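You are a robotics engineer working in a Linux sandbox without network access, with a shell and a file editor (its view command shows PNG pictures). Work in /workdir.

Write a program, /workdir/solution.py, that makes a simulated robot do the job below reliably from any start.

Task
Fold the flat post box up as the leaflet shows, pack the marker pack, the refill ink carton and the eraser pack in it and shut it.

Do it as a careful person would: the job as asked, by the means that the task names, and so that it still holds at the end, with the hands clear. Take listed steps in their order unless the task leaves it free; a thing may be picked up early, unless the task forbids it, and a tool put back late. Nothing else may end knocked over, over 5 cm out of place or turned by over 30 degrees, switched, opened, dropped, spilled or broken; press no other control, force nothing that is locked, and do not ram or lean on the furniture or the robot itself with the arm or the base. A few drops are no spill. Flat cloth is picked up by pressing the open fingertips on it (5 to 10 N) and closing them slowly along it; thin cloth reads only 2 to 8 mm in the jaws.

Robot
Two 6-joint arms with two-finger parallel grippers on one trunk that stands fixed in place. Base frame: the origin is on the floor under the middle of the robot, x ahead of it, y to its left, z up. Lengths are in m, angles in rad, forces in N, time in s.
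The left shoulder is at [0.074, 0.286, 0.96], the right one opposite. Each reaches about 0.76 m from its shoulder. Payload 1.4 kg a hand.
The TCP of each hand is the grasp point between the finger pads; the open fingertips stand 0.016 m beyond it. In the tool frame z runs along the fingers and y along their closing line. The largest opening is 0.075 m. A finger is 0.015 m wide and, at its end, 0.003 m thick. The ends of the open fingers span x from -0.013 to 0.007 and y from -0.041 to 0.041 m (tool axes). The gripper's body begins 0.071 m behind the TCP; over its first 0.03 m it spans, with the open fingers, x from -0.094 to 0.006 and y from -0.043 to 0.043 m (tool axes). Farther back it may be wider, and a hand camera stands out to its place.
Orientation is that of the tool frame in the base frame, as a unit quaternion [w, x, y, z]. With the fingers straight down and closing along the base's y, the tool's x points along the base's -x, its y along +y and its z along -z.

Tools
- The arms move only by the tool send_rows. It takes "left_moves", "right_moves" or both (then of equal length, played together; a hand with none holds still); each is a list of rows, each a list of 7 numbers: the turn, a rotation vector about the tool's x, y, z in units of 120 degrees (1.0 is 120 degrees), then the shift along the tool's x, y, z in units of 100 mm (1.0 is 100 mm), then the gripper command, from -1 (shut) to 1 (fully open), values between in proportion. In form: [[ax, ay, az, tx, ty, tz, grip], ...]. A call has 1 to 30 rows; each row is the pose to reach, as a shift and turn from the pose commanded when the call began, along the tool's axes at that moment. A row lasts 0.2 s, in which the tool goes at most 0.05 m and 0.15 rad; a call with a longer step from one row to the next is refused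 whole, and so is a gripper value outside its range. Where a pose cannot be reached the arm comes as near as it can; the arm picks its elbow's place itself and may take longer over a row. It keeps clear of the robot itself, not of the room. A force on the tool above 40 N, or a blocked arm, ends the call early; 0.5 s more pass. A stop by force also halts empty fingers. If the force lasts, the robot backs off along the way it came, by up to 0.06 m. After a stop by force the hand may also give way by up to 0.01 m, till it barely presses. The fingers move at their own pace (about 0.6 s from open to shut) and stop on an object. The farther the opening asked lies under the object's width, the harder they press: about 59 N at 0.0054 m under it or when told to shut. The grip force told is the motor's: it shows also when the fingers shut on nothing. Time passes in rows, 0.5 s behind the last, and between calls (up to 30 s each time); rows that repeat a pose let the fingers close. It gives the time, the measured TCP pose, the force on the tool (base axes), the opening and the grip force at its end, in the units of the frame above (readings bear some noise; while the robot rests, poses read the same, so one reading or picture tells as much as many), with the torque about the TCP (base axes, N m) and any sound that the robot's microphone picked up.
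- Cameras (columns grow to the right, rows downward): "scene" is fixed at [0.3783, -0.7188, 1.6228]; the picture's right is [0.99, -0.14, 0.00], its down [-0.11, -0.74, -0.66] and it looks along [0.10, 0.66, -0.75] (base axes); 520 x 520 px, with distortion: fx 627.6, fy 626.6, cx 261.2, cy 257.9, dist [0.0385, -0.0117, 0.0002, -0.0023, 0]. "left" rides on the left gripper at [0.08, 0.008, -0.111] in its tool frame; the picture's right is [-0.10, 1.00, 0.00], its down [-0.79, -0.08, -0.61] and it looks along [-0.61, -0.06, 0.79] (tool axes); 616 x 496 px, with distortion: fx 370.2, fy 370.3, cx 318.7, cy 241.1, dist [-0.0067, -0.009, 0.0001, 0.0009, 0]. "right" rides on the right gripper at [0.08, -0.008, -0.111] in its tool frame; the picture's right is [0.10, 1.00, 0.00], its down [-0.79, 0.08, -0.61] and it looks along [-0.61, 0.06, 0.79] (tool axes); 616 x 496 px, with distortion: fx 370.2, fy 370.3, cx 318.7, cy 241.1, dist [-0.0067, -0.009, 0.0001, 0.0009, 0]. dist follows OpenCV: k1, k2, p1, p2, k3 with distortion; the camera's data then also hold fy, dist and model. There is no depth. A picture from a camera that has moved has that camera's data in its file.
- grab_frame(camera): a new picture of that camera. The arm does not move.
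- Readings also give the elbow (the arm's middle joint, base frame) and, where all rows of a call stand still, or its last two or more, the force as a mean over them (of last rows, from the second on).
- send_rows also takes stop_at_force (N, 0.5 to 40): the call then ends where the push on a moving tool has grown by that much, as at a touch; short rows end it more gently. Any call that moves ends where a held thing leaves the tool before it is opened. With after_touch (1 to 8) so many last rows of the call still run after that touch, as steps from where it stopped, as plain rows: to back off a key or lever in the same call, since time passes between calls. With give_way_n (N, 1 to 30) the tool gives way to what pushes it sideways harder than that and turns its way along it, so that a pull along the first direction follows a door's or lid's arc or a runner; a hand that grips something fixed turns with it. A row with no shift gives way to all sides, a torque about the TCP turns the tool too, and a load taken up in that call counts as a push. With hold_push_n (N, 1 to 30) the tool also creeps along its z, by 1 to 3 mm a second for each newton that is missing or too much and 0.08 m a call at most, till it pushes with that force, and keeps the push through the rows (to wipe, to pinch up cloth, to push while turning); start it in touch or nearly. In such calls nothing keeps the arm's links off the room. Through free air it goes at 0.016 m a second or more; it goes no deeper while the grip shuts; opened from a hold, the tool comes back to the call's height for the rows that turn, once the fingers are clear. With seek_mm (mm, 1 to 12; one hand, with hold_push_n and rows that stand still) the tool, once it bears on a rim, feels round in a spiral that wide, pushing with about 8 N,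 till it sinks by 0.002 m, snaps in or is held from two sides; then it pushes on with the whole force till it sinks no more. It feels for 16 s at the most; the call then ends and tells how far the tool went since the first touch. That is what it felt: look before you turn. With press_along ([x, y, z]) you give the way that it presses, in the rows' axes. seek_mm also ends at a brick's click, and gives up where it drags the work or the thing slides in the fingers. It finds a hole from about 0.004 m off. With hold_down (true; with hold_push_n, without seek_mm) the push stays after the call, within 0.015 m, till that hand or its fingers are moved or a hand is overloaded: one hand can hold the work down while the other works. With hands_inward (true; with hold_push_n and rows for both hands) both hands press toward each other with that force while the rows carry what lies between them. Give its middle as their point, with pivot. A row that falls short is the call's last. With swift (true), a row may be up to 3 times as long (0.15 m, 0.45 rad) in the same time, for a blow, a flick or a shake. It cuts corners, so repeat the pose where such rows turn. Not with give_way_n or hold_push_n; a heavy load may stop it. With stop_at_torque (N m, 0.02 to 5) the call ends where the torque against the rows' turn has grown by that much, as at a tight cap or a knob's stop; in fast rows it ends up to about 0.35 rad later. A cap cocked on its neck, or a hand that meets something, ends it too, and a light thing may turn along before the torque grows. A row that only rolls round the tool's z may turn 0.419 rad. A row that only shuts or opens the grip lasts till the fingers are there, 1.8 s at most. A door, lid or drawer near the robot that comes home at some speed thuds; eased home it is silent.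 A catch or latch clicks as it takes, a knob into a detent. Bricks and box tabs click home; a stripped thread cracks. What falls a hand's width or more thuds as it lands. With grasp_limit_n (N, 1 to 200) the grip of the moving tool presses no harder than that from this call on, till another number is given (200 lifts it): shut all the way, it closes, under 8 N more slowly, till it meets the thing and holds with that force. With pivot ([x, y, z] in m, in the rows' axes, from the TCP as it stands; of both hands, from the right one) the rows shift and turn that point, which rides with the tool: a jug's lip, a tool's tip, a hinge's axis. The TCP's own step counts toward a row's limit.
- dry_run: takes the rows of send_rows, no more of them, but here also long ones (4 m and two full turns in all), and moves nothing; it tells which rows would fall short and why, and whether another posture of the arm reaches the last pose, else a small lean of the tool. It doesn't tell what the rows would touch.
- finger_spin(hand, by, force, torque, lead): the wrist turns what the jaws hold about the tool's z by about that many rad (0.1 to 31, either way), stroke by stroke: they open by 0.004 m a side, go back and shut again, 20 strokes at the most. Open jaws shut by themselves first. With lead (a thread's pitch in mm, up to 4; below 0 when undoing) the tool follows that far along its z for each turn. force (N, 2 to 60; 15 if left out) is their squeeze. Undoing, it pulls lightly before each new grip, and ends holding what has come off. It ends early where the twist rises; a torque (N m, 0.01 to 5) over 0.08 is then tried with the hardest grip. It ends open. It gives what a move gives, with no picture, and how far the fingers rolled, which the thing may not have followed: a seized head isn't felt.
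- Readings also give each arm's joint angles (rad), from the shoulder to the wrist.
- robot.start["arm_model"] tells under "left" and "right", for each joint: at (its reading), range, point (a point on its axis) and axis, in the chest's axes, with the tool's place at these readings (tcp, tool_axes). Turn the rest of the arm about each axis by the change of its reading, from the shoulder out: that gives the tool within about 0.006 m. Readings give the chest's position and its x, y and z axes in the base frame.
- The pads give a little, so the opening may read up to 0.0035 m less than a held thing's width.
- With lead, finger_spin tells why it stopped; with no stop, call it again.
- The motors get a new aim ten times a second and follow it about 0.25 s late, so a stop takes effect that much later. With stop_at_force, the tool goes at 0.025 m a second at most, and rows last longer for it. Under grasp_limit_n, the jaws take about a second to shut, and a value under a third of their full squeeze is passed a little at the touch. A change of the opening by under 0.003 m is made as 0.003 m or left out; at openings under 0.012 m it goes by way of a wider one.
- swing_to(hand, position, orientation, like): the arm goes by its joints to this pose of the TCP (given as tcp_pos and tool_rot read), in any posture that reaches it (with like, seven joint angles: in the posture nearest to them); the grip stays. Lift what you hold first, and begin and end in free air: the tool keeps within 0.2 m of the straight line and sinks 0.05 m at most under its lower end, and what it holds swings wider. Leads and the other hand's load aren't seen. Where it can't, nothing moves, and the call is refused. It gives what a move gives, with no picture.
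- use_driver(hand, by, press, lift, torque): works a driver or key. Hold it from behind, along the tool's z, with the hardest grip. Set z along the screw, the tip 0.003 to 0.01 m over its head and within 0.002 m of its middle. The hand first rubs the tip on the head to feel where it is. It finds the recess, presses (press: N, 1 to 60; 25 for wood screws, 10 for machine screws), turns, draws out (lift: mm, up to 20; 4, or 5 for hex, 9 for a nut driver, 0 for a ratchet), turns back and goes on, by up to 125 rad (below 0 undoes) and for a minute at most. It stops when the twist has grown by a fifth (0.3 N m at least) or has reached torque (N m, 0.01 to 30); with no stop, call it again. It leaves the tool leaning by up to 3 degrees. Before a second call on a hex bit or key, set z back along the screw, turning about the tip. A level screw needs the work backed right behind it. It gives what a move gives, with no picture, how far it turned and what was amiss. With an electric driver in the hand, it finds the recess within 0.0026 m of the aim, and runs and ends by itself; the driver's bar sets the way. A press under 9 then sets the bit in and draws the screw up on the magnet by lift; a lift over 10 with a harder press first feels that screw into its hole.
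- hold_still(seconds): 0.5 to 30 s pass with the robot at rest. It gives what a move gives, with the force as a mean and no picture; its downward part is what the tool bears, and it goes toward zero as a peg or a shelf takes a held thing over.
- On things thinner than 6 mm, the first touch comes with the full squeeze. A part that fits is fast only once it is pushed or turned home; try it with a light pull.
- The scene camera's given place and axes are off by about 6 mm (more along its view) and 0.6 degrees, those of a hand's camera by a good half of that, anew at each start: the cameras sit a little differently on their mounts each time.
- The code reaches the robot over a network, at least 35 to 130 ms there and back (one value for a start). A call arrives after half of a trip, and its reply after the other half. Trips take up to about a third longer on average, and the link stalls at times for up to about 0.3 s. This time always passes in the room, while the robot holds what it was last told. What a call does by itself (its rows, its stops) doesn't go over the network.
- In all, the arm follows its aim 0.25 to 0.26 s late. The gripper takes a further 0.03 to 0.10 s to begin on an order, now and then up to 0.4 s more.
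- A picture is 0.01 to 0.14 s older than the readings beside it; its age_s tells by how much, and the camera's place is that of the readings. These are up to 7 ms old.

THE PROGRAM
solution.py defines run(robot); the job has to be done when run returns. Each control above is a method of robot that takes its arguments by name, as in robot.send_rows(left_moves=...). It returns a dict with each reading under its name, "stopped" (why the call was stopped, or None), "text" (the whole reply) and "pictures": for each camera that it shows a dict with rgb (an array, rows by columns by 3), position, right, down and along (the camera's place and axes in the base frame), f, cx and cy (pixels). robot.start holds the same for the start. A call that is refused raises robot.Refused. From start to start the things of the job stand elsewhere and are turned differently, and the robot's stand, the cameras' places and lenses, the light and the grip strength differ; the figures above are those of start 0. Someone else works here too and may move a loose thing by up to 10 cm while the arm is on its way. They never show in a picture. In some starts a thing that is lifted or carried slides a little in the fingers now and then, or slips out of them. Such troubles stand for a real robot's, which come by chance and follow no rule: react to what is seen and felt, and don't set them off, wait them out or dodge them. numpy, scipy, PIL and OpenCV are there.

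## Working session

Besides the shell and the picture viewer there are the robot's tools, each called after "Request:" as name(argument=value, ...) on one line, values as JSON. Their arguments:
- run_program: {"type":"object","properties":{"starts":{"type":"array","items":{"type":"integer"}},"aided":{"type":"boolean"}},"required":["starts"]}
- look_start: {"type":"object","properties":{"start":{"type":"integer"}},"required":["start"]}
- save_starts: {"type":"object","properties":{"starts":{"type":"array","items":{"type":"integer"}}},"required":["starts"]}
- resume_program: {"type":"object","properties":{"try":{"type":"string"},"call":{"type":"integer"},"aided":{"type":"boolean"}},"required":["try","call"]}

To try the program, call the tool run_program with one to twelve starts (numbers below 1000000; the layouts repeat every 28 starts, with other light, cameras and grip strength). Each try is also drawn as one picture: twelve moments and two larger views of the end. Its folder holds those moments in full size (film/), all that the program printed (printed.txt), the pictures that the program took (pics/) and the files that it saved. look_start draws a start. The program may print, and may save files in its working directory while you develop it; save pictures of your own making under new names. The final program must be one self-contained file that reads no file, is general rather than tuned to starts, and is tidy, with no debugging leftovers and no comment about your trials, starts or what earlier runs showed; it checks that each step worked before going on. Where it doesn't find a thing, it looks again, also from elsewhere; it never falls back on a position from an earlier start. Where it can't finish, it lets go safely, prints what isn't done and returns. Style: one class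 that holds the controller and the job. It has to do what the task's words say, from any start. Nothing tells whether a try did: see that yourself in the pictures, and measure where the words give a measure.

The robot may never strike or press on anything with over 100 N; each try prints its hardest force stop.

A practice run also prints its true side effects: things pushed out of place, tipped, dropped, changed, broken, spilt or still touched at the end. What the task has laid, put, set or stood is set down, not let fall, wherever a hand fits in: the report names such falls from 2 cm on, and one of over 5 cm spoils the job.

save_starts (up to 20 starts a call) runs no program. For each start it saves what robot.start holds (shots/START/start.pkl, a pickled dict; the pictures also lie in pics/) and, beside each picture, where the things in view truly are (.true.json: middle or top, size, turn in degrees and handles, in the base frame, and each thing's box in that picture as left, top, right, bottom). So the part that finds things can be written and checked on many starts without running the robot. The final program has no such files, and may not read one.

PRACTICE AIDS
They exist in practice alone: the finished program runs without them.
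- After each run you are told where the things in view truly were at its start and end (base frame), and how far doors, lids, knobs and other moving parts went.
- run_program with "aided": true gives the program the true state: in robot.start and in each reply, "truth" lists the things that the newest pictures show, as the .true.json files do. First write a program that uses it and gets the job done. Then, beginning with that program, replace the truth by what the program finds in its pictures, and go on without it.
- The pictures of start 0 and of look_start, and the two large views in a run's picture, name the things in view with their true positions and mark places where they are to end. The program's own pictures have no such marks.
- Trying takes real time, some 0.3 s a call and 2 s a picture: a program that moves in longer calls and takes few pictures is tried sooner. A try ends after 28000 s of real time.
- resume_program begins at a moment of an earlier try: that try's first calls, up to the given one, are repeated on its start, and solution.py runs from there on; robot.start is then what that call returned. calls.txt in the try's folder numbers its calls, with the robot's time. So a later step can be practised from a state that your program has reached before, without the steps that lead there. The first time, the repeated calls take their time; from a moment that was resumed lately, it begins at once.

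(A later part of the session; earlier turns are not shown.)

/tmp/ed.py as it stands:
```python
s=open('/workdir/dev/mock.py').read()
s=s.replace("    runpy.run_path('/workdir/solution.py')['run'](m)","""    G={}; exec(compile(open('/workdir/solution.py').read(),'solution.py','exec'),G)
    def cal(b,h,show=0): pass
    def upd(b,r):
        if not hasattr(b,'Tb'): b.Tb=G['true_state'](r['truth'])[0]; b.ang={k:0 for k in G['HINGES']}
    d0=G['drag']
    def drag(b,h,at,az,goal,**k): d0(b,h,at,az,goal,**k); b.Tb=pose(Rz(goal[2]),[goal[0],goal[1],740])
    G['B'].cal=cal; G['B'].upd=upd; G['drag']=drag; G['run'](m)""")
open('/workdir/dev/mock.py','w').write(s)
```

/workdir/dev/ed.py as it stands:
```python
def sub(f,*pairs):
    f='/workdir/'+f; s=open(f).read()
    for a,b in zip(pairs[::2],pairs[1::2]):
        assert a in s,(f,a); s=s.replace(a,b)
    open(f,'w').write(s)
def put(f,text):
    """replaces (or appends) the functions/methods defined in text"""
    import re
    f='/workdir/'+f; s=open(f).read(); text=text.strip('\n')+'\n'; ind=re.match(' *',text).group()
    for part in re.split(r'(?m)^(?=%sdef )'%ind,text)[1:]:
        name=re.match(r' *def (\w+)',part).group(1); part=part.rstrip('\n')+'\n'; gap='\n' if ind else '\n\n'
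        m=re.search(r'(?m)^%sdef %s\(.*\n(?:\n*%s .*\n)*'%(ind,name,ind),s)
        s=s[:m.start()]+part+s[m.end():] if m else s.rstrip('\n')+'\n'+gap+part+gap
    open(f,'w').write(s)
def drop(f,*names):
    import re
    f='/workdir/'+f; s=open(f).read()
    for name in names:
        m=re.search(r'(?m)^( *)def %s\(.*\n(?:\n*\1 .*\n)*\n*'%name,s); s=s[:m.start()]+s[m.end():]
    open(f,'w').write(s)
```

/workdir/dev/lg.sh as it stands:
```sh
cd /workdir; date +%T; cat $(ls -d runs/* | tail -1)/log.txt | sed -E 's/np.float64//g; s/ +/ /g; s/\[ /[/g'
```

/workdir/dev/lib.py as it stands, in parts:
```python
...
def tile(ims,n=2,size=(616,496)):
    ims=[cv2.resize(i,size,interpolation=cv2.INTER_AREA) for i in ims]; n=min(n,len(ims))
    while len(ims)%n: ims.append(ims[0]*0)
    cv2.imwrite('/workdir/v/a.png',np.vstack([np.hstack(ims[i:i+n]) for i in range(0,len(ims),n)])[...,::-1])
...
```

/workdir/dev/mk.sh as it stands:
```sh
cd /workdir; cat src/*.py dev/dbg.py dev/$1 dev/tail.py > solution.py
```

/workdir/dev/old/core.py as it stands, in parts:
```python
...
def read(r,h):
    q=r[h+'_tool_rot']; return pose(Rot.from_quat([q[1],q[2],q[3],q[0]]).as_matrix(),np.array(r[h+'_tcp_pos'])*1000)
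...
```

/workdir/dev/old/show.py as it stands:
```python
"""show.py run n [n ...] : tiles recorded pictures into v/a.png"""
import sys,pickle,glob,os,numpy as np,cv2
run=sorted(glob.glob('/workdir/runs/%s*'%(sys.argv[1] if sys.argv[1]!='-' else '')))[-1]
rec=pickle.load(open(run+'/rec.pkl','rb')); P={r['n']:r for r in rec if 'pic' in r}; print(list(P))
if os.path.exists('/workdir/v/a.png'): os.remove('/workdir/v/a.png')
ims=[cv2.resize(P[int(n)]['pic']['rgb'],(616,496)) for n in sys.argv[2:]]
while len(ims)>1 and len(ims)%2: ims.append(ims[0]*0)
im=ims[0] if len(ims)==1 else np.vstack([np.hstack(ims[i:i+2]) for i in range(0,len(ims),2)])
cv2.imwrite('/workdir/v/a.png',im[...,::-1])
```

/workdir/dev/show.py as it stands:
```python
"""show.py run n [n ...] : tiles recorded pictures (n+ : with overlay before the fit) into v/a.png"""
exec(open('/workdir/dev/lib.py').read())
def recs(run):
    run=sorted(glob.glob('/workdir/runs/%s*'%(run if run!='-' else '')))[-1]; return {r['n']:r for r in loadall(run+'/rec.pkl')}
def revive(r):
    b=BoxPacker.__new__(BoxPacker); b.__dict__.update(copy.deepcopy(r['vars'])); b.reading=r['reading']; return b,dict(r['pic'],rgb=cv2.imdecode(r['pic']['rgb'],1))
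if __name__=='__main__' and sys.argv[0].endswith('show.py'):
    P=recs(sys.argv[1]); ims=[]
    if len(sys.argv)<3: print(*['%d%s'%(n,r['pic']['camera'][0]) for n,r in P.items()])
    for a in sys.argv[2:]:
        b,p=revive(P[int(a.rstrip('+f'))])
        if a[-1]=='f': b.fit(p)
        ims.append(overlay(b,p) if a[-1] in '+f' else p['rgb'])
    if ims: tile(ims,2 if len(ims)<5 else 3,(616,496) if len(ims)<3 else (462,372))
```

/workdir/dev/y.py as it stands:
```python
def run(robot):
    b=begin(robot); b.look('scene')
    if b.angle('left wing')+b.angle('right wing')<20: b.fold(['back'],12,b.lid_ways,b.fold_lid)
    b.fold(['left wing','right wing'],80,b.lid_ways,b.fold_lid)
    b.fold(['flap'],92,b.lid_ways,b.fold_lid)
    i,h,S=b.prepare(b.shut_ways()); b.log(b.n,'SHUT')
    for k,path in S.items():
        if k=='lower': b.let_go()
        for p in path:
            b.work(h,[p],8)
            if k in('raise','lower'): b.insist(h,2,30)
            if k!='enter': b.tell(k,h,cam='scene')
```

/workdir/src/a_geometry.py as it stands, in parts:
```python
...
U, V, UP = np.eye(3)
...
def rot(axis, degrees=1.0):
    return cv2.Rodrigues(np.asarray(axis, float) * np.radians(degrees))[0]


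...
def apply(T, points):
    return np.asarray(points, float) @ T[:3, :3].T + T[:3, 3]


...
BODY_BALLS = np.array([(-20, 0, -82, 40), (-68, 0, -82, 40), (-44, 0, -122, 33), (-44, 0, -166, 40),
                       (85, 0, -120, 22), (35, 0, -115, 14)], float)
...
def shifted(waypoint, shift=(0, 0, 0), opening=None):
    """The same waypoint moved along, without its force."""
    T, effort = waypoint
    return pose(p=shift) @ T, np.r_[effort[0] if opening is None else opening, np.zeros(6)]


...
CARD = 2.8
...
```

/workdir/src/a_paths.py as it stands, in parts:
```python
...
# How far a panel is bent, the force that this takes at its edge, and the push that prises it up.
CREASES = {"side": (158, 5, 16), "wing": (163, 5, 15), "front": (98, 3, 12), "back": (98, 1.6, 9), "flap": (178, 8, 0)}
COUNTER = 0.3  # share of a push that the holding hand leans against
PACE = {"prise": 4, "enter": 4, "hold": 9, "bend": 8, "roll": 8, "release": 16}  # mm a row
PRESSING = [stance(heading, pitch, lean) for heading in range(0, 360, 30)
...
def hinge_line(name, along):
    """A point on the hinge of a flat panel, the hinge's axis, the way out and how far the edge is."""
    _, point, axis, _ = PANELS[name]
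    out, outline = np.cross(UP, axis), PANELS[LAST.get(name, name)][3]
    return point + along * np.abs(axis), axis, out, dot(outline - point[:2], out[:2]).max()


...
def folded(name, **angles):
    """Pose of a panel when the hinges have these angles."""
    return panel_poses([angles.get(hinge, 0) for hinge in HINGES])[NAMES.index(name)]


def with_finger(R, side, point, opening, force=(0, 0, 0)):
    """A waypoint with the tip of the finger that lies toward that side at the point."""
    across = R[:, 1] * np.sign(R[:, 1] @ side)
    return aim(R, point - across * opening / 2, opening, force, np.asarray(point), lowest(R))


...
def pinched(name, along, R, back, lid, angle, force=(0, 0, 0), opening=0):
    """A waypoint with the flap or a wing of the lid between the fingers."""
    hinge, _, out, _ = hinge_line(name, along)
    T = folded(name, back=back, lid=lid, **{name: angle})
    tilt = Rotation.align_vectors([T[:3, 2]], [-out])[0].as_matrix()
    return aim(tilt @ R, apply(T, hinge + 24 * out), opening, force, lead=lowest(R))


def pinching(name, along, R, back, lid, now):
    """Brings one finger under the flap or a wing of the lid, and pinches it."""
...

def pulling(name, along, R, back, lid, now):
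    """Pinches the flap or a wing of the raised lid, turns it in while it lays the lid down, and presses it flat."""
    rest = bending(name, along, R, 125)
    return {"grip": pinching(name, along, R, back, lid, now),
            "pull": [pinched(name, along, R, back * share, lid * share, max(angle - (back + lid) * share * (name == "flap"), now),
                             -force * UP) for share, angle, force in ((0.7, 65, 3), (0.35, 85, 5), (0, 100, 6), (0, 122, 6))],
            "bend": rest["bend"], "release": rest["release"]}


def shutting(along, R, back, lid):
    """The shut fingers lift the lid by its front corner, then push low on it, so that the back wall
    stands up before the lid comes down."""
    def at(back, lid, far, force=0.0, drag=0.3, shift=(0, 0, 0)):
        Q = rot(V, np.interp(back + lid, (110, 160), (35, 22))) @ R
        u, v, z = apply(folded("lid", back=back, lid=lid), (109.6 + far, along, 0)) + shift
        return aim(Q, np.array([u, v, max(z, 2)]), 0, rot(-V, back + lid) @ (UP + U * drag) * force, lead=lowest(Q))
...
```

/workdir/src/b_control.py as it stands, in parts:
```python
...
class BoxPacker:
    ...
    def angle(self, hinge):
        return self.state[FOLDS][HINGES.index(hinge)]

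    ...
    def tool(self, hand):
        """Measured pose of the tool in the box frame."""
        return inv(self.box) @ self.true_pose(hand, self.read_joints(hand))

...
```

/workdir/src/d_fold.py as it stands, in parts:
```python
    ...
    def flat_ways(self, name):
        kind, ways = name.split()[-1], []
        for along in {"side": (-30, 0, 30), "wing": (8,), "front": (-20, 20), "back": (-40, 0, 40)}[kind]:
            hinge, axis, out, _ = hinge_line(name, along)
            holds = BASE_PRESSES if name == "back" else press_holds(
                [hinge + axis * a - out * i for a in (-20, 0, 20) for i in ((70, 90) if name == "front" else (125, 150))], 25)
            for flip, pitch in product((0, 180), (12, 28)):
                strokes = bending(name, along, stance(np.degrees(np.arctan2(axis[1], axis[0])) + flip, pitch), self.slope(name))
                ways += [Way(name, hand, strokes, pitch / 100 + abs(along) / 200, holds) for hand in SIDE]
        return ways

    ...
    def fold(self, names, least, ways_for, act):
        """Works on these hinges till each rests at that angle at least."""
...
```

```bash
cd /workdir; sh dev/lg.sh | cut -c1-200
```

```text
17:01:39
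resumed 043_start0 223
224 look s 0.70 [-0.6 -0.2 0.1] top=75(85) inner=104(94)
way back left [-0.2 -0.2 -1. ] [20. 0. 2.8] [0.4 -0.2 -0.9]
249 9/5:0 12/7:0 13/8:-0 14/9:5 13/9:20 13/7:32 15/10:34 14/9:48 14/7:60 16/9:74 15/8:89 16/8:105 16/6:121 16/4:137 l [159.5 -2.2 142.6] F [7 1 7] w44/2N [406. 174. 91.] lid=60 flap=6
251 look l 0.75 [-2.3 -0.3 0.4] back=-0(0) lid=25(24)
way back left [-0.7 -0.4 -0.6] [20. 0. 2.8] [0.4 -0.2 -0.9]
257 grip l [230.9 -3.2 70.3] F [6 -3 0] w2/59N [406. 175. 91.] lid=26 flap=15
259 pull l [122.8 -2.4 177.2] F [-1 -1 -13] w2/59N [407. 178. 90.] back=55 rbe=87 lid=22 flap=-1
261 release l [229.8 19. 145.6] F [1 -2 -4] w36/0N [408. 179. 91.] back=17 rbe=85 lid=27 flap=1
262 look l 0.73 [-6.2 1.3 0.6] back=18(17) lid=25(27) flap=0(1)
way left wing left [-0.1 -0.6 -0.8] [20. 0. 2.8] [0.4 -0.2 -0.9]
268 grip l [151.7 104.1 78.1] F [2 0 -3] w2/59N [409. 181. 91.] back=21 lid=22 lw=41
270 pull l [185.9 78.8 27.8] F [3 8 6] w2/59N [410. 184. 92.] back=0 lid=10 lw=124
280 release l [178.7 93.2 84.3] F [0 0 -3] w34/0N [416. 182. 89.] back=6 lid=8 lw=69
281 look l 0.83 [0.2 4.1 0.3] back=5(6) lid=8?(8) lw=88(69)
way left wing left [0.1 -0.4 -0.9] [20. 0. 2.8] [0.4 -0.2 -0.9]
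283 look l 0.84 [-0.1 0.9 0. ] lid=12(8)
287 grip l [178.2 95.2 41.7] F [0 -2 2] w2/59N [416. 183. 89.] 
289 pull l [182.9 77.1 27.8] F [1 7 7] w2/59N [416. 183. 89.] back=0 lw=123
299 release l [182.4 89.8 82.8] F [0 -2 -3] w34/0N [419. 182. 87.] back=6 lw=75
300 look l 0.83 [0.5 3.2 0.3] back=7(6) lid=6?(8) lw=89(75)
way left wing left [0.4 -0.3 -0.9] [20. 30. 2.8] [0.4 -0.4 -0.8]
305 look r 0.65 [1.2 -0.9 -0.2] lid=8(8)
313 grip l [180.2 93.5 45.4] F [0 -1 2] w2/59N [414. 180. 88.] 
315 pull l [186.2 76.1 28. ] F [2 5 8] w2/60N [414. 181. 88.] back=0 lid=6 lw=122
325 release l [174.1 104.1 86. ] F [-2 3 -4] w34/0N [423. 186. 82.] back=8 lid=9 lw=75
326 look l 0.53 [-4.3 -6.7 6.1] back=20?(8) lid=20?(9) lw=97(75)
way left wing left [0.4 -0.3 -0.9] [20. 30. 2.8] [0.4 -0.4 -0.8]
332 grip l [174.5 93.2 51.4] F [-1 -1 2] w2/59N [423. 187. 82.] 
334 pull l [183.3 75. 27. ] F [2 7 10] w2/59N [423. 187. 82.] back=0 lid=5 lw=121
342 release l [178.7 105.1 84.6] F [-1 0 -5] w34/0N [430. 185. 77.] back=7 lid=8 lw=75
343 look l 0.46 [-1.3 0.2 6.4] back=23?(7) lid=17?(8) lw=94(75)
way left wing left [0.4 -0.3 -0.9] [20. 30. 2.8] [0.4 -0.4 -0.8]
349 grip l [177.9 93.5 46.8] F [-1 -2 1] w2/59N [430. 185. 77.] 
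351 pull l [184.5 74.3 26.2] F [1 2 8] w2/59N [430. 185. 77.] back=-0 lid=4 lw=122
358 release l [178.4 104.6 84.3] F [0 0 -4] w34/0N [434. 182. 71.] back=6 lid=8 lw=75
359 look l 0.43 [-0.7 -0.2 7.5] back=21?(6) lid=22?(8) lw=98(75)
way left wing left [0.4 -0.3 -0.9] [20. 30. 2.8] [0.4 -0.4 -0.8]
365 grip l [178.2 94. 45.5] F [-1 0 2] w2/59N [434. 183. 71.] 
367 pull l [184.3 75. 25.6] F [1 8 8] w2/59N [434. 183. 71.] back=-0 lid=3 lw=121
377 release l [173. 109.5 83.2] F [-1 0 -3] w34/0N [438. 182. 63.] back=6 lid=8 lw=71
378 look l 0.30 FAILED [-3.3 1.2 7.8] back=15?(6) lid=13?(8) lw=92?(71)
way left wing left [0.4 -0.3 -0.9] [20. 30. 2.8] [0.5 -0.2 -0.8]
390 grip l [176.1 93.9 46.6] F [0 1 2] w2/60N [430. 177. 64.] 
392 pull l [182. 74.6 26.7] F [-1 7 7] w2/59N [430. 177. 64.] back=-0 lid=5 lw=121
402 release l [170.1 101.4 86.1] F [-1 2 -3] w34/0N [436. 180. 58.] back=7 lid=9 lw=75
403 look l 0.37 FAILED [-5.3 -5.8 6.2] back=15?(7) lid=13?(9) lw=92?(75)
CRASH RuntimeError('could not fold left wing, right wing') [('run', 1329), ('run', 1317), ('fold', 1168)]
```

```bash
cd /workdir; python3 - <<'E'
exec(open('dev/ed.py').read())
put('src/a_paths.py','''
def pulling(name, along, R, back, lid, now):
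    """Pinches the flap or a wing of the raised lid and turns it in while it lays the lid down. Then
    one fingertip stands on the lid, and the other presses the panel nearly flat."""
    hinge, axis, out, _ = hinge_line(name, along)

    def pressed(lean, opening, force):
        return with_finger(rot(axis, lean) @ R, -out, hinge - 46 * out + UP * CARD / 2, opening, -force * UP)

    return {"grip": pinching(name, along, R, back, lid, now),
            "pull": [pinched(name, along, R, back * share, lid * share, max(angle - (back + lid) * share * (name == "flap"), now),
                             -force * UP) for share, angle, force in ((0.7, 65, 3), (0.35, 85, 5), (0, 100, 6), (0, 122, 6))],
            "press": [pressed(32, 38, 6), pressed(32, 38, 16), pressed(29, 28, 19)] + [pressed(3 if name == "flap" else 14, 20, 19)] * 3,
            "release": [pressed(27, 30, 10), pressed(24, 56, 3), shifted(pressed(20, 56, 0), 60 * UP)]}
''')
sub('src/a_paths.py','"wing": (163, 5, 15), ','',', "flap": (178, 8, 0)','','"roll": 8,','"roll": 8, "press": 7,')
sub('src/d_fold.py','"wing": (8,), ','')
sub('dev/y.py',"b.fold(['left wing','right wing'],80,b.lid_ways,b.fold_lid)","b.fold(['left wing','right wing'],60,b.lid_ways,b.fold_lid)","b.fold(['flap'],92","b.fold(['flap'],70")
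sub('dev/y.py',"    i,h,S=","    if min(b.angle(n) for n in ('left wing','right wing','flap'))<80: return\n    i,h,S=")
E
python3 dev/show.py 052 281f 262f; sh dev/mk.sh y.py; python3 dev/mock.py 052 262
```

```text
call 269 arms gap 12
resumed 052_start0 262
way left wing left [-0.1 -0.6 -0.8] [20.   0.   2.8] [ 0.4 -0.2 -0.9]
carry to [458.  104.5 150.7] left 0 
way right wing left [-0.2  0.6 -0.8] [-58   0  28] [-0.  -0.6 -0.8]
carry to [483.  104.5 126.7] left 0 
way flap left [-0.7 -0.1 -0.7] [-58   0  28] [-0.  -0.6 -0.8]
way lid left [-0.6 -0.  -0.8] [-58  55  28] [-0.  -0.6 -0.8]
311 SHUT
 mock ok 338 calls 137.4 s
```

View /workdir/v/a.png

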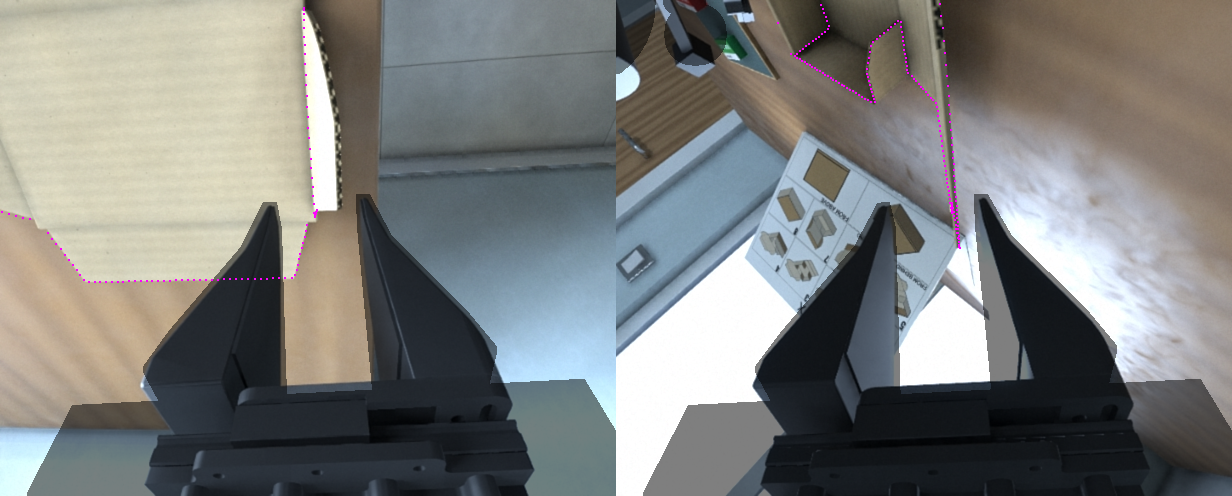

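Request:
resume_program(try="052_start0", call=262, aided=true)

```text
start 0: the program ran to its end; ended at 751 s after 120 calls; force stops 0; side effects: post box front is still touched; post box inner is still touched; picture: runs/053_start0/film.png
truly, at the start (base frame, m): flat post box middle [0.441, 0.028, 0.741], turned -80.0 degrees; marker pack middle [0.481, -0.239, 0.758], turned 106.0 degrees; flat post box inside top [0.442, 0.029, 0.743], turned -80.0 degrees; refill ink carton middle [0.568, -0.238, 0.76], turned 99.0 degrees; eraser pack middle [0.639, -0.19, 0.757], turned 111.0 degrees; flat post box inner wall middle [0.303, 0.005, 0.741], turned to -0.0 degrees (shut 90.0, open 0.0); flat post box wall top middle [0.329, 0.009, 0.741], turned to -0.0 degrees (shut 90.0, open 0.0); flat post box front wall middle [0.356, 0.014, 0.741], turned to -0.0 degrees (shut 90.0, open 0.0); flat post box left front ear middle [0.335, 0.128, 0.741], turned to -0.0 degrees (shut 90.0, open 0.0); flat post box right front ear middle [0.374, -0.1, 0.741], turned to -0.0 degrees (shut 90.0, open 0.0); flat post box left side middle [0.421, 0.142, 0.741], turned to 0.0 degrees (shut 90.0, open 0.0); flat post box right side middle [0.46, -0.086, 0.741], turned to 0.0 degrees (shut 90.0, open 0.0); flat post box back wall middle [0.525, 0.043, 0.741], turned to -0.0 degrees (shut 90.0, open 0.0); flat post box left back ear middle [0.505, 0.156, 0.741], turned to 0.0 degrees (shut 90.0, open 0.0); flat post box right back ear middle [0.544, -0.071, 0.741], turned to 0.0 degrees (shut 90.0, open 0.0); flat post box lid middle [0.605, 0.056, 0.741], turned to -0.0 degrees (shut 90.0, open 0.0)
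truly, at the end (base frame, m): flat post box middle [0.465, 0.065, 0.741], turned 26.0 degrees; marker pack middle [0.481, -0.239, 0.758], turned 106.0 degrees; flat post box inside top [0.464, 0.067, 0.743], turned 26.0 degrees; refill ink carton middle [0.568, -0.238, 0.76], turned 99.0 degrees; eraser pack middle [0.639, -0.19, 0.757], turned 111.0 degrees; flat post box left front ear middle [0.435, -0.015, 0.766], turned to 89.6 degrees (shut 90.0, open 0.0); flat post box lid flap middle [0.366, 0.265, 0.789], turned to 68.1 degrees (shut 90.0, open 0.0); flat post box wall top middle [0.491, 0.013, 0.79], turned to 83.6 degrees (shut 90.0, open 0.0); flat post box inner wall middle [0.49, 0.016, 0.767], turned to 96.9 degrees (shut 90.0, open 0.0); flat post box front wall middle [0.492, 0.01, 0.766], turned to 89.6 degrees (shut 90.0, open 0.0); flat post box left side middle [0.383, 0.024, 0.766], turned to 89.8 degrees (shut 90.0, open 0.0); flat post box lid middle [0.392, 0.213, 0.757], turned to 7.2 degrees (shut 90.0, open 0.0); flat post box right lid wing middle [0.475, 0.254, 0.774], turned to 68.9 degrees (shut 90.0, open 0.0); flat post box left lid wing middle [0.307, 0.17, 0.773], turned to 62.3 degrees (shut 90.0, open 0.0); flat post box left back ear middle [0.38, 0.091, 0.766], turned to 85.3 degrees (shut 90.0, open 0.0); flat post box back wall middle [0.427, 0.142, 0.744], turned to 4.9 degrees (shut 90.0, open 0.0)
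truly, parts that move: flat post box inner wall turns from 90 (shut) to 0 (open) degrees: -0 at the start, -0 to 96.9 on the way, 96.9 at the end; flat post box wall top turns from 90 (shut) to 0 (open) degrees: -0 at the start, -0 to 85.3 on the way, 83.6 at the end; flat post box front wall turns from 90 (shut) to 0 (open) degrees: -0 at the start, -0 to 89.6 on the way, 89.6 at the end; flat post box left front ear turns from 90 (shut) to 0 (open) degrees: -0 at the start, -0 to 89.6 on the way, 89.6 at the end; flat post box right front ear turns from 90 (shut) to 0 (open) degrees: -0 at the start, -0 to 89.6 on the way, 89.6 at the end; flat post box left side turns from 90 (shut) to 0 (open) degrees: 0 at the start, 0 to 89.8 on the way, 89.8 at the end; flat post box right side turns from 90 (shut) to 0 (open) degrees: 0 at the start, 0 to 89 on the way, 88.9 at the end; flat post box back wall turns from 90 (shut) to 0 (open) degrees: -0 at the start, -0 to 55 on the way, 4.9 at the end
```

```bash
cd /workdir; sh dev/lg.sh | cut -c1-200
```

```text
17:16:36
resumed 052_start0 262
way left wing left [-0.1 -0.6 -0.8] [20. 0. 2.8] [0.4 -0.2 -0.9]
269 grip l [151. 103.9 78.5] F [0 1 -4] w2/60N [409. 181. 91.] back=21 lid=22 lw=41
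271 pull l [184.8 79.5 26.7] F [3 6 7] w2/59N [410. 184. 93.] back=0 lid=10 lw=124
273 press l [182.6 74.3 6.1] F [1 -2 13] w22/0N [410. 184. 93.] lid=-0 lw=111
275 release l [181.9 67.4 72.9] F [1 -2 -3] w56/0N [410. 184. 93.] back=5 lid=8 lw=62
276 look l 0.87 [-6. 2.9 -0.6] back=1(5) lid=13(8) lw=64(62)
carry to [460.4 59. 152.5] left 1 
281 look l 0.76 [-4. 0.9 -0.1] 
way right wing left [-0.2 0.7 -0.7] [-58 55 28] [-0. -0.3 -0.9]
293 look l 0.76 [-5.6 -1.6 0. ] 
297 grip l [172.5 -106.8 38. ] F [1 -1 -3] w4/6N [464. 62. 152.] inner=96 rw=35
299 pull l [178.1 -72.4 20.5] F [3 -1 6] w2/59N [465. 63. 152.] back=-0 lid=0 rw=122
301 press l [182.2 -67.3 6.4] F [-2 -1 14] w20/2N [465. 63. 152.] rw=131
303 release l [175.5 -68.8 72.8] F [0 1 -6] w56/0N [464. 62. 153.] back=6 lid=7 rw=69
304 look l 0.68 [-1.9 1.9 0.1] back=3 lid=12(7) rw=108(69)
carry to [462.2 64.3 116.7] left 0 
308 look l 0.75 [-2. -3.3 0.4] 
way flap left [-0.7 -0.1 -0.7] [-58 55 28] [-0. -0.3 -0.9]
323 grip l [237.7 -2.6 43.8] F [2 0 0] w2/59N [465. 65. 116.] lid=13 flap=28
325 pull l [211.1 -1.6 20.8] F [5 3 5] w2/59N [464. 65. 116.] back=-0 lid=-0 flap=122
327 press l [211.5 3.9 4.6] F [-1 -3 17] w20/6N [464. 65. 116.] flap=101
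329 release l [204.5 -0.3 72.8] F [0 1 -3] w56/0N [464. 65. 116.] back=6 lid=8 flap=61
330 look l 0.60 [-3.7 1.7 0.2] back=4(6) lid=12(8) flap=94(61)
way flap left [-0.2 -0.1 -1. ] [-58 55 28] [-0. -0.3 -0.9]
336 grip l [226. -3.9 57. ] F [-2 -1 2] w2/59N [464. 65. 117.] 
338 pull l [211.7 -3.4 22.3] F [4 3 6] w2/59N [464. 65. 116.] back=-0 lid=-0 flap=122
340 press l [212.9 2.2 4.6] F [0 -3 17] w21/0N [464. 65. 116.] flap=96
342 release l [206.8 -2.6 72. ] F [0 1 -3] w56/0N [464. 65. 116.] back=5 lid=7 flap=64
343 look l 0.82 [-3.9 1.8 -0. ] back=3(5) lid=10(7) flap=64(64)
way flap left [-0.2 -0.1 -1. ] [-58 55 28] [-0. -0.3 -0.9]
349 grip l [227. -3.1 52.7] F [-2 0 2] w2/59N [464. 65. 117.] 
351 pull l [211.1 -2.1 22.2] F [4 4 6] w2/59N [465. 65. 117.] back=-0 lid=0 flap=121
353 press l [213.3 4.1 4.3] F [0 -3 17] w22/0N [465. 65. 117.] flap=95
355 release l [207.6 0.6 70.2] F [-2 -1 -4] w56/0N [465. 65. 116.] back=5 lid=7 flap=66
356 look l 0.81 [-4.1 1.7 -0.1] back=3(5) lid=10(7) flap=66(66)
way flap left [-0.2 -0.1 -1. ] [-58 55 28] [-0. -0.3 -0.9]
362 grip l [224.9 -4.2 51.8] F [-1 0 2] w2/59N [465. 65. 116.] 
364 pull l [211. -4.1 20.6] F [4 3 6] w2/59N [465. 65. 116.] back=-0 lid=-0 flap=122
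366 press l [211.1 1.1 4.5] F [0 -4 18] w21/2N [465. 65. 116.] flap=99
368 release l [206. -2.1 70.9] F [1 2 -2] w56/0N [465. 65. 116.] back=5 lid=7 flap=67
369 look l 0.80 [-3.7 1.5 -0.1] back=4(5) lid=9(7) flap=67(67)
way flap left [-0.2 -0.1 -1. ] [-58 55 28] [-0. -0.3 -0.9]
375 grip l [225. -3.6 52.1] F [0 1 2] w2/59N [465. 65. 116.] 
377 pull l [210.9 -2.2 21.8] F [5 5 6] w2/59N [465. 65. 116.] back=-0 lid=-0 flap=122
379 press l [211.8 3.2 4.1] F [-1 -4 17] w21/0N [465. 65. 116.] flap=96
381 release l [206.6 -0.4 71. ] F [-4 -4 -3] w56/0N [465. 65. 117.] back=5 lid=7 flap=68
382 look l 0.81 [-3.5 1.5 -0.1] back=3(5) lid=11(7) flap=68(68)
CRASH RuntimeError('could not fold flap') [('run', 1336), ('run', 1324), ('fold', 1174)]
```

```bash
cd /workdir; python3 - <<'E'
exec(open('dev/ed.py').read())
put('src/a_paths.py','''
def pulling(name, along, R, back, lid, now):
    """Pinches the flap or a wing of the raised lid and turns it up while it lays the lid down. Then
    one fingertip stands on the lid, and the other closes on the panel and presses it nearly flat."""
    hinge, axis, out, _ = hinge_line(name, along)

    def standing(lean, opening, force, height=0):
        point = hinge - 47 * out + UP * (CARD / 2 + height)
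        return with_finger(rot(axis, lean) @ R, -out, point, opening, -force * (UP + 0.1 * out))

    return {"grip": pinching(name, along, R, back, lid, now),
            "pull": [pinched(name, along, R, back * share, lid * share, max(angle - (back + lid) * share * (name == "flap"), now),
                             -force * UP) for share, angle, force in ((0.7, 65, 3), (0.35, 85, 5), (0, 112, 5))],
            "stand": [standing(22, 66, 1, 8), standing(22, 66, 1, 4), standing(22, 66, 4), standing(22, 66, 22)],
            "press": [standing(31, 48, 22), standing(32, 38, 22), standing(29, 28, 22)] + [standing(3 if name == "flap" else 14, 20, 22)] * 3,
            "release": [standing(27, 30, 12), standing(24, 58, 3), standing(20, 58, 0, 65)]}
''')
sub('src/a_paths.py','"press": 7,','"stand": 8, "press": 4,')
sub('dev/y.py',"b.fold(['flap'],70","b.fold(['flap'],50","'right wing'],60","'right wing'],45")
E
sh dev/mk.sh y.py; python3 dev/mock.py 052 262
```

```text
call 270 arms gap 13
resumed 053_start0 263
way left wing left [-0.1 -0.6 -0.8] [20.   0.   2.8] [ 0.4 -0.2 -0.9]
carry to [457.5 104.2 150.8] left 0 
way right wing left [-0.2  0.6 -0.8] [-58   0  28] [-0.  -0.6 -0.8]
carry to [482.5 104.2 126.8] left 0 
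way flap left [-0.7 -0.1 -0.7] [-58   0  28] [-0.  -0.6 -0.8]
way lid left [-0.6 -0.  -0.8] [-58  55  28] [-0.  -0.6 -0.8]
315 SHUT
 mock ok 341 calls 146.2 s
```

Request:
resume_program(try="052_start0", call=262, aided=true)

```text
start 0: the program ran to its end; ended at 686 s after 74 calls; force stops 0; side effects: post box front is still touched; post box inner is still touched; picture: runs/054_start0/film.png
truly, at the start (base frame, m): flat post box middle [0.441, 0.028, 0.741], turned -80.0 degrees; marker pack middle [0.481, -0.239, 0.758], turned 106.0 degrees; flat post box inside top [0.442, 0.029, 0.743], turned -80.0 degrees; refill ink carton middle [0.568, -0.238, 0.76], turned 99.0 degrees; eraser pack middle [0.639, -0.19, 0.757], turned 111.0 degrees; flat post box inner wall middle [0.303, 0.005, 0.741], turned to -0.0 degrees (shut 90.0, open 0.0); flat post box wall top middle [0.329, 0.009, 0.741], turned to -0.0 degrees (shut 90.0, open 0.0); flat post box front wall middle [0.356, 0.014, 0.741], turned to -0.0 degrees (shut 90.0, open 0.0); flat post box left front ear middle [0.335, 0.128, 0.741], turned to -0.0 degrees (shut 90.0, open 0.0); flat post box right front ear middle [0.374, -0.1, 0.741], turned to -0.0 degrees (shut 90.0, open 0.0); flat post box left side middle [0.421, 0.142, 0.741], turned to 0.0 degrees (shut 90.0, open 0.0); flat post box right side middle [0.46, -0.086, 0.741], turned to 0.0 degrees (shut 90.0, open 0.0); flat post box back wall middle [0.525, 0.043, 0.741], turned to -0.0 degrees (shut 90.0, open 0.0); flat post box left back ear middle [0.505, 0.156, 0.741], turned to 0.0 degrees (shut 90.0, open 0.0); flat post box right back ear middle [0.544, -0.071, 0.741], turned to 0.0 degrees (shut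 90.0, open 0.0); flat post box lid middle [0.605, 0.056, 0.741], turned to -0.0 degrees (shut 90.0, open 0.0)
truly, at the end (base frame, m): flat post box middle [0.465, 0.066, 0.742], turned 27.0 degrees; marker pack middle [0.481, -0.239, 0.758], turned 106.0 degrees; flat post box inside top [0.465, 0.068, 0.743], turned 27.0 degrees; refill ink carton middle [0.568, -0.238, 0.76], turned 99.0 degrees; eraser pack middle [0.639, -0.19, 0.757], turned 111.0 degrees; flat post box left front ear middle [0.436, -0.014, 0.766], turned to 89.6 degrees (shut 90.0, open 0.0); flat post box wall top middle [0.492, 0.014, 0.79], turned to 83.9 degrees (shut 90.0, open 0.0); flat post box lid flap middle [0.366, 0.263, 0.79], turned to 74.9 degrees (shut 90.0, open 0.0); flat post box inner wall middle [0.49, 0.017, 0.767], turned to 96.6 degrees (shut 90.0, open 0.0); flat post box front wall middle [0.493, 0.011, 0.766], turned to 89.5 degrees (shut 90.0, open 0.0); flat post box left side middle [0.384, 0.025, 0.766], turned to 89.8 degrees (shut 90.0, open 0.0); flat post box lid middle [0.391, 0.213, 0.758], turned to 7.3 degrees (shut 90.0, open 0.0); flat post box right lid wing middle [0.472, 0.253, 0.776], turned to 81.5 degrees (shut 90.0, open 0.0); flat post box left lid wing middle [0.307, 0.17, 0.774], turned to 64.3 degrees (shut 90.0, open 0.0); flat post box left back ear middle [0.38, 0.091, 0.766], turned to 85.3 degrees (shut 90.0, open 0.0); flat post box back wall middle [0.427, 0.143, 0.744], turned to 5.2 degrees (shut 90.0, open 0.0)
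truly, parts that move: flat post box inner wall turns from 90 (shut) to 0 (open) degrees: -0 at the start, -0 to 96.6 on the way, 96.6 at the end; flat post box wall top turns from 90 (shut) to 0 (open) degrees: -0 at the start, -0 to 85.3 on the way, 83.9 at the end; flat post box front wall turns from 90 (shut) to 0 (open) degrees: -0 at the start, -0 to 89.7 on the way, 89.5 at the end; flat post box left front ear turns from 90 (shut) to 0 (open) degrees: -0 at the start, -0 to 89.6 on the way, 89.6 at the end; flat post box right front ear turns from 90 (shut) to 0 (open) degrees: -0 at the start, -0 to 89.6 on the way, 89.6 at the end; flat post box left side turns from 90 (shut) to 0 (open) degrees: 0 at the start, 0 to 89.9 on the way, 89.8 at the end; flat post box right side turns from 90 (shut) to 0 (open) degrees: 0 at the start, 0 to 89 on the way, 89 at the end; flat post box back wall turns from 90 (shut) to 0 (open) degrees: -0 at the start, -0.1 to 20.4 on the way, 5.2 at the end
```

```bash
cd /workdir; sh dev/lg.sh | cut -c1-200
```

```text
17:26:16
resumed 053_start0 262
way left wing left [-0.1 -0.6 -0.8] [20. 0. 2.8] [0.4 -0.2 -0.9]
269 grip l [150.6 105.6 78.2] F [0 0 -4] w2/59N [409. 181. 91.] back=20 lid=23 lw=41
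271 pull l [174.8 79.3 44.1] F [3 6 14] w3/58N [410. 184. 93.] back=0 lw=115
273 stand l [182.4 79.6 15.9] F [1 2 19] w66/0N [410. 184. 92.] lid=-0 lw=63
275 press l [182.8 73.2 5.8] F [1 -3 14] w20/4N [410. 184. 92.] lw=118
277 release l [181.7 67. 78.1] F [0 -8 -2] w58/0N [411. 184. 92.] back=5 lid=7 lw=64
278 look l 0.87 [-5.8 2.6 -0.5] back=1(5) lid=13(7) lw=65(64)
carry to [460.6 59. 152.5] left 1 
283 look l 0.77 [-3.6 0.9 -0.1] 
way right wing left [-0.2 0.7 -0.7] [-58 55 28] [-0. -0.3 -0.9]
295 look l 0.76 [-5.2 -1.1 -0.1] 
299 grip l [172.5 -108.5 37.3] F [0 -4 -2] w6/7N [466. 61. 153.] back=8 lid=5 rw=30
301 pull l [178.5 -76.9 24. ] F [1 0 10] w2/59N [467. 62. 152.] back=1 lid=-1 rw=112
303 stand l [182.2 -73.8 16.3] F [1 -2 24] w66/0N [467. 62. 153.] rw=66
305 press l [181.7 -58.6 6.6] F [-4 0 18] w21/0N [467. 62. 153.] rw=154
307 release l [176.1 -66.4 78.9] F [0 0 -3] w58/0N [467. 62. 152.] back=5 lid=7 rw=82
308 look l 0.68 [-2.4 1.9 0.6] back=2 lid=12(7) rw=108(82)
carry to [464.5 63.7 116.8] left 0 
way flap left [-0.7 -0.1 -0.7] [-58 55 28] [-0. -0.3 -0.9]
327 grip l [237.7 -2. 39.3] F [1 0 -1] w2/59N [465. 66. 117.] lid=11 flap=28
329 pull l [215.2 -1.3 21.2] F [5 4 3] w2/59N [465. 66. 117.] back=-0 lid=0 flap=112
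331 stand l [212.8 0.2 15.8] F [3 0 21] w66/0N [465. 66. 117.] flap=65
333 press l [204.8 0.9 7. ] F [-2 -2 21] w20/8N [465. 66. 117.] flap=138
335 release l [202.1 -3.4 79.5] F [-3 -2 -3] w58/0N [465. 66. 117.] back=5 lid=7 flap=75
336 look l 0.82 [-3.9 1.9 0. ] back=4(5) lid=9(7) flap=75(75)
```

```bash
cd /workdir; python3 - <<'E'
exec(open('dev/ed.py').read())
put('src/a_paths.py','''
def pulling(name, along, R, back, lid, now):
    """Pinches the flap or a wing of the raised lid and turns it up while it lays the lid down. Then
    one fingertip stands on the lid, and the other closes on the panel and presses it nearly flat."""
    hinge, axis, out, _ = hinge_line(name, along)

    def standing(angle, force, height=0):
        span, rise = 58 - 32 * np.cos(np.radians(183 - angle)), 32 * np.sin(np.radians(183 - angle)) - 2.2
        return with_finger(rot(axis, np.degrees(np.arctan2(rise, span))) @ R, -out, hinge - 58 * out + UP * (CARD / 2 + height),
                           np.hypot(span, rise), -force * UP - 3.5 * out * (height < 10))

    return {"grip": pinching(name, along, R, back, lid, now),
            "pull": [pinched(name, along, R, back * share, lid * share, max(angle - (back + lid) * share * (name == "flap"), now),
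                             -force * UP) for share, angle, force in ((0.7, 65, 3), (0.35, 85, 5), (0, 112, 5))],
            "bend": [standing(75, 1, 7)],
            "stand": [standing(75, 5), standing(75, 23)],
            "press": [standing(angle, 23) for angle in [100, 120, 135, 150] + [178 if name == "flap" else 170] * 3],
            "release": [standing(140, 14), standing(80, 4), standing(80, 0, 65)]}
''')
E
sh dev/mk.sh y.py; python3 dev/mock.py 052 262
```

```text
resumed 054_start0 263
way left wing left [-0.1 -0.6 -0.8] [20.   0.   2.8] [ 0.4 -0.2 -0.9]
carry to [457.5 104.  150.9] left 0 
way right wing left [-0.2  0.6 -0.8] [-58   0  28] [-0.  -0.6 -0.8]
carry to [482.5 104.  126.9] left 0 
way flap left [-0.7 -0.1 -0.7] [-58  55  28] [-0.  -0.6 -0.8]
way lid left [-0.6 -0.  -0.8] [-58  55  28] [-0.  -0.6 -0.8]
317 SHUT
 mock ok 343 calls 139.0 s
```

Request:
resume_program(try="052_start0", call=262, aided=true)

```text
start 0: the program ran to its end; ended at 740 s after 130 calls; force stops 1, the hardest at 44 N; side effects: none; picture: runs/055_start0/film.png
truly, at the start (base frame, m): flat post box middle [0.441, 0.028, 0.741], turned -80.0 degrees; marker pack middle [0.481, -0.239, 0.758], turned 106.0 degrees; flat post box inside top [0.442, 0.029, 0.743], turned -80.0 degrees; refill ink carton middle [0.568, -0.238, 0.76], turned 99.0 degrees; eraser pack middle [0.639, -0.19, 0.757], turned 111.0 degrees; flat post box inner wall middle [0.303, 0.005, 0.741], turned to -0.0 degrees (shut 90.0, open 0.0); flat post box wall top middle [0.329, 0.009, 0.741], turned to -0.0 degrees (shut 90.0, open 0.0); flat post box front wall middle [0.356, 0.014, 0.741], turned to -0.0 degrees (shut 90.0, open 0.0); flat post box left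 front ear middle [0.335, 0.128, 0.741], turned to -0.0 degrees (shut 90.0, open 0.0); flat post box right front ear middle [0.374, -0.1, 0.741], turned to -0.0 degrees (shut 90.0, open 0.0); flat post box left side middle [0.421, 0.142, 0.741], turned to 0.0 degrees (shut 90.0, open 0.0); flat post box right side middle [0.46, -0.086, 0.741], turned to 0.0 degrees (shut 90.0, open 0.0); flat post box back wall middle [0.525, 0.043, 0.741], turned to -0.0 degrees (shut 90.0, open 0.0); flat post box left back ear middle [0.505, 0.156, 0.741], turned to 0.0 degrees (shut 90.0, open 0.0); flat post box right back ear middle [0.544, -0.071, 0.741], turned to 0.0 degrees (shut 90.0, open 0.0); flat post box lid middle [0.605, 0.056, 0.741], turned to -0.0 degrees (shut 90.0, open 0.0)
truly, at the end (base frame, m): flat post box middle [0.59, -0.034, 0.746], turned 22.0 degrees; marker pack middle [0.481, -0.239, 0.758], turned 106.0 degrees; flat post box inside top [0.589, -0.033, 0.747], turned 22.0 degrees; refill ink carton middle [0.568, -0.238, 0.76], turned 99.0 degrees; eraser pack middle [0.639, -0.19, 0.757], turned 111.0 degrees; flat post box lid flap middle [0.531, 0.11, 0.873], turned to 84.4 degrees (shut 90.0, open 0.0); flat post box lid middle [0.539, 0.091, 0.815], turned to 14.8 degrees (shut 90.0, open 0.0); flat post box left lid wing middle [0.463, 0.047, 0.828], turned to 89.8 degrees (shut 90.0, open 0.0); flat post box right lid wing middle [0.625, 0.112, 0.828], turned to 87.1 degrees (shut 90.0, open 0.0); flat post box left back ear middle [0.507, -0.001, 0.766], turned to 86.1 degrees (shut 90.0, open 0.0); flat post box back wall middle [0.559, 0.041, 0.756], turned to 41.2 degrees (shut 90.0, open 0.0); flat post box left side middle [0.504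, -0.067, 0.77], turned to 89.9 degrees (shut 90.0, open 0.0); flat post box right back ear middle [0.627, 0.048, 0.766], turned to 85.0 degrees (shut 90.0, open 0.0); flat post box wall top middle [0.61, -0.085, 0.799], turned to 82.2 degrees (shut 90.0, open 0.0); flat post box left front ear middle [0.553, -0.11, 0.774], turned to 89.6 degrees (shut 90.0, open 0.0); flat post box inner wall middle [0.609, -0.083, 0.775], turned to 96.9 degrees (shut 90.0, open 0.0)
truly, parts that move: flat post box inner wall turns from 90 (shut) to 0 (open) degrees: -0 at the start, -0 to 97.1 on the way, 96.9 at the end; flat post box wall top turns from 90 (shut) to 0 (open) degrees: -0 at the start, -0 to 85.2 on the way, 82.2 at the end; flat post box front wall turns from 90 (shut) to 0 (open) degrees: -0 at the start, -0 to 90.4 on the way, 90.3 at the end; flat post box left front ear turns from 90 (shut) to 0 (open) degrees: -0 at the start, -0 to 89.9 on the way, 89.6 at the end; flat post box right front ear turns from 90 (shut) to 0 (open) degrees: -0 at the start, -0 to 89.9 on the way, 89.8 at the end; flat post box left side turns from 90 (shut) to 0 (open) degrees: 0 at the start, 0 to 90 on the way, 89.9 at the end; flat post box right side turns from 90 (shut) to 0 (open) degrees: 0 at the start, 0 to 89 on the way, 89 at the end; flat post box back wall turns from 90 (shut) to 0 (open) degrees: -0 at the start, -0.1 to 90.6 on the way, 41.2 at the end
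```

```bash
cd /workdir; sh dev/lg.sh | cut -c1-200
```

```text
17:33:41
resumed 054_start0 262
way left wing left [-0.1 -0.6 -0.8] [20. 0. 2.8] [0.4 -0.2 -0.9]
269 grip l [150.5 105.1 78. ] F [1 1 -4] w2/57N [409. 182. 91.] back=20 lid=23 lw=41
271 pull l [182. 80.7 34.1] F [1 4 10] w2/58N [410. 184. 92.] back=0 lid=13 lw=114
275 stand l [183.4 57.6 16.1] F [2 -3 20] w74/0N [410. 184. 92.] lid=-0 lw=92
277 press l [184.2 43.9 5. ] F [1 -2 17] w28/0N [410. 184. 92.] lw=170
279 release l [182.4 59.8 83.4] F [0 0 -3] w72/0N [410. 184. 92.] back=5 lid=7 lw=90
280 look l 0.86 [-5.6 2.4 -0.6] back=1(5) lid=12?(7) lw=90(90)
carry to [485.4 134.3 164.4] left 0 
285 look l 0.78 [-3.9 0.9 -0.1] 
way right wing left [-0.2 0.7 -0.7] [-58 55 28] [-0. -0.6 -0.8]
297 look l 0.74 [-5.3 -2.1 0.1] 
301 grip l [173.2 -104.3 37.9] F [-1 -4 -2] w2/59N [489. 136. 164.] inner=96 rw=41
303 pull l [175.3 -77.1 31. ] F [4 -1 12] w2/59N [489. 136. 164.] back=-0 rw=113
309 stand l [172.7 -62.3 16.8] F [3 -1 18] w74/0N [488. 135. 164.] lid=0 rw=80
311 press l [172.4 -48.6 5.6] F [-2 0 13] w27/0N [488. 136. 164.] rw=166
313 release l [175.7 -62.8 82.5] F [-1 1 -2] w71/0N [489. 136. 164.] back=5 lid=7 rw=87
314 look l 0.75 [-3.6 0. 0.2] back=3 lid=10(7) rw=86(87)
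carry to [510.2 136. 128.3] left 0 
way flap left [-0.7 -0.1 -0.7] [-58 55 28] [-0. -0.6 -0.8]
334 grip l [237. -7.1 48.6] F [1 0 -2] w2/59N [511. 137. 129.] lid=14 flap=25
336 pull l [216.3 -5.8 22. ] F [7 5 4] w2/59N [510. 137. 129.] back=-0 lid=0 flap=112
341 stand l [197.9 -6.3 16.4] F [-3 -2 22] w73/0N [510. 137. 129.] flap=88
343 press l [184.9 -5.3 5.2] F [-2 -2 22] w25/0N [510. 137. 129.] flap=172
345 release l [196.6 -5.4 82.4] F [4 3 -3] w71/0N [511. 138. 129.] back=5 lid=7 flap=94
346 look l 0.82 [-4.6 0.3 -0.2] back=4(5) lid=10(7) flap=94(94)
way lid left [-0.6 -0. -0.8] [-58 55 28] [-0. -0.6 -0.8]
349 SHUT
356 raise l [148.3 3.3 106.4] F [3 5 -1] w0/42N [515. 135. 128.] back=32 lid=29
360 raise l [90.8 5.3 79.1] F [2 -1 0] w0/42N [516. 135. 128.] back=52 lbe=87 rbe=86 lid=41
364 raise l [49.5 2.5 82.1] F [4 4 1] w0/43N [516. 135. 128.] back=87 lbe=89 rbe=89 lid=34
368 raise l [45.6 4. 79.1] F [14 4 13] w0/43N [516. 135. 128.] back=91 lid=30 flap=98
 ## 370 ['stopped in row 1 (left hand): the force on the tool passed its limit at 44 N (the readings are from after the ']
371 raise l [42.1 5.2 76. ] F [0 -3 0] w0/42N [518. 135. 127.] lid=40 flap=108
375 raise l [37.7 6.7 79.9] F [12 3 4] w0/42N [539. 112. 123.] flap=111
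380 lower l [147.1 12.8 62.1] F [-5 -3 -4] w0/43N [574. -3. 109.] back=47 lbe=87 rbe=86 lid=17 flap=84
384 lower l [162.5 10.4 45.5] F [8 6 2] w0/43N [581. -20. 109.] back=41
388 lower l [196.9 21. 2.4] F [2 0 5] w0/42N [589. -32. 113.] tilt=4
390 release l [174.1 2.6 49.1] F [-1 0 0] w0/42N [589. -32. 113.] 
392 release l [172.9 2.4 107.5] F [0 -1 -3] w0/42N [589. -32. 113.] 
```

```bash
cd /workdir; python3 - <<'E'
exec(open('dev/show.py').read())
P=recs('055'); ims=[]
for n in (364,368):
    b,p=revive(P[n]); ims.append(cv2.resize(p['rgb'][50:250,170:420],None,fx=2.5,fy=2.5,interpolation=cv2.INTER_CUBIC))
tile(ims)
b,p=revive(P[368]); T=b.tool('right'); print(T.round(2)); print(apply(T,BODY_BALLS[:,:3])); print(apply(folded('flap',back=91,lid=32,flap=96),[(222.8,80,0),(262.8,71,0)]))
E
```

```text
[[  0.    1.   -0.  -60.6]
 [  0.8  -0.   -0.7  60.7]
 [ -0.7   0.   -0.8  44.1]
 [  0.    0.    0.    1. ]]
[[-60.4  99.1 119.3]
 [-61.1  62.8 150.6]
 [-60.5 107.1 165.2]
 [-60.2 135.9 198.5]
 [-58.6 203.4  79.4]
 [-59.4 162.3 108.3]]
[[ -1.8  80.  145.4]
 [-32.9  71.  120.2]]
```

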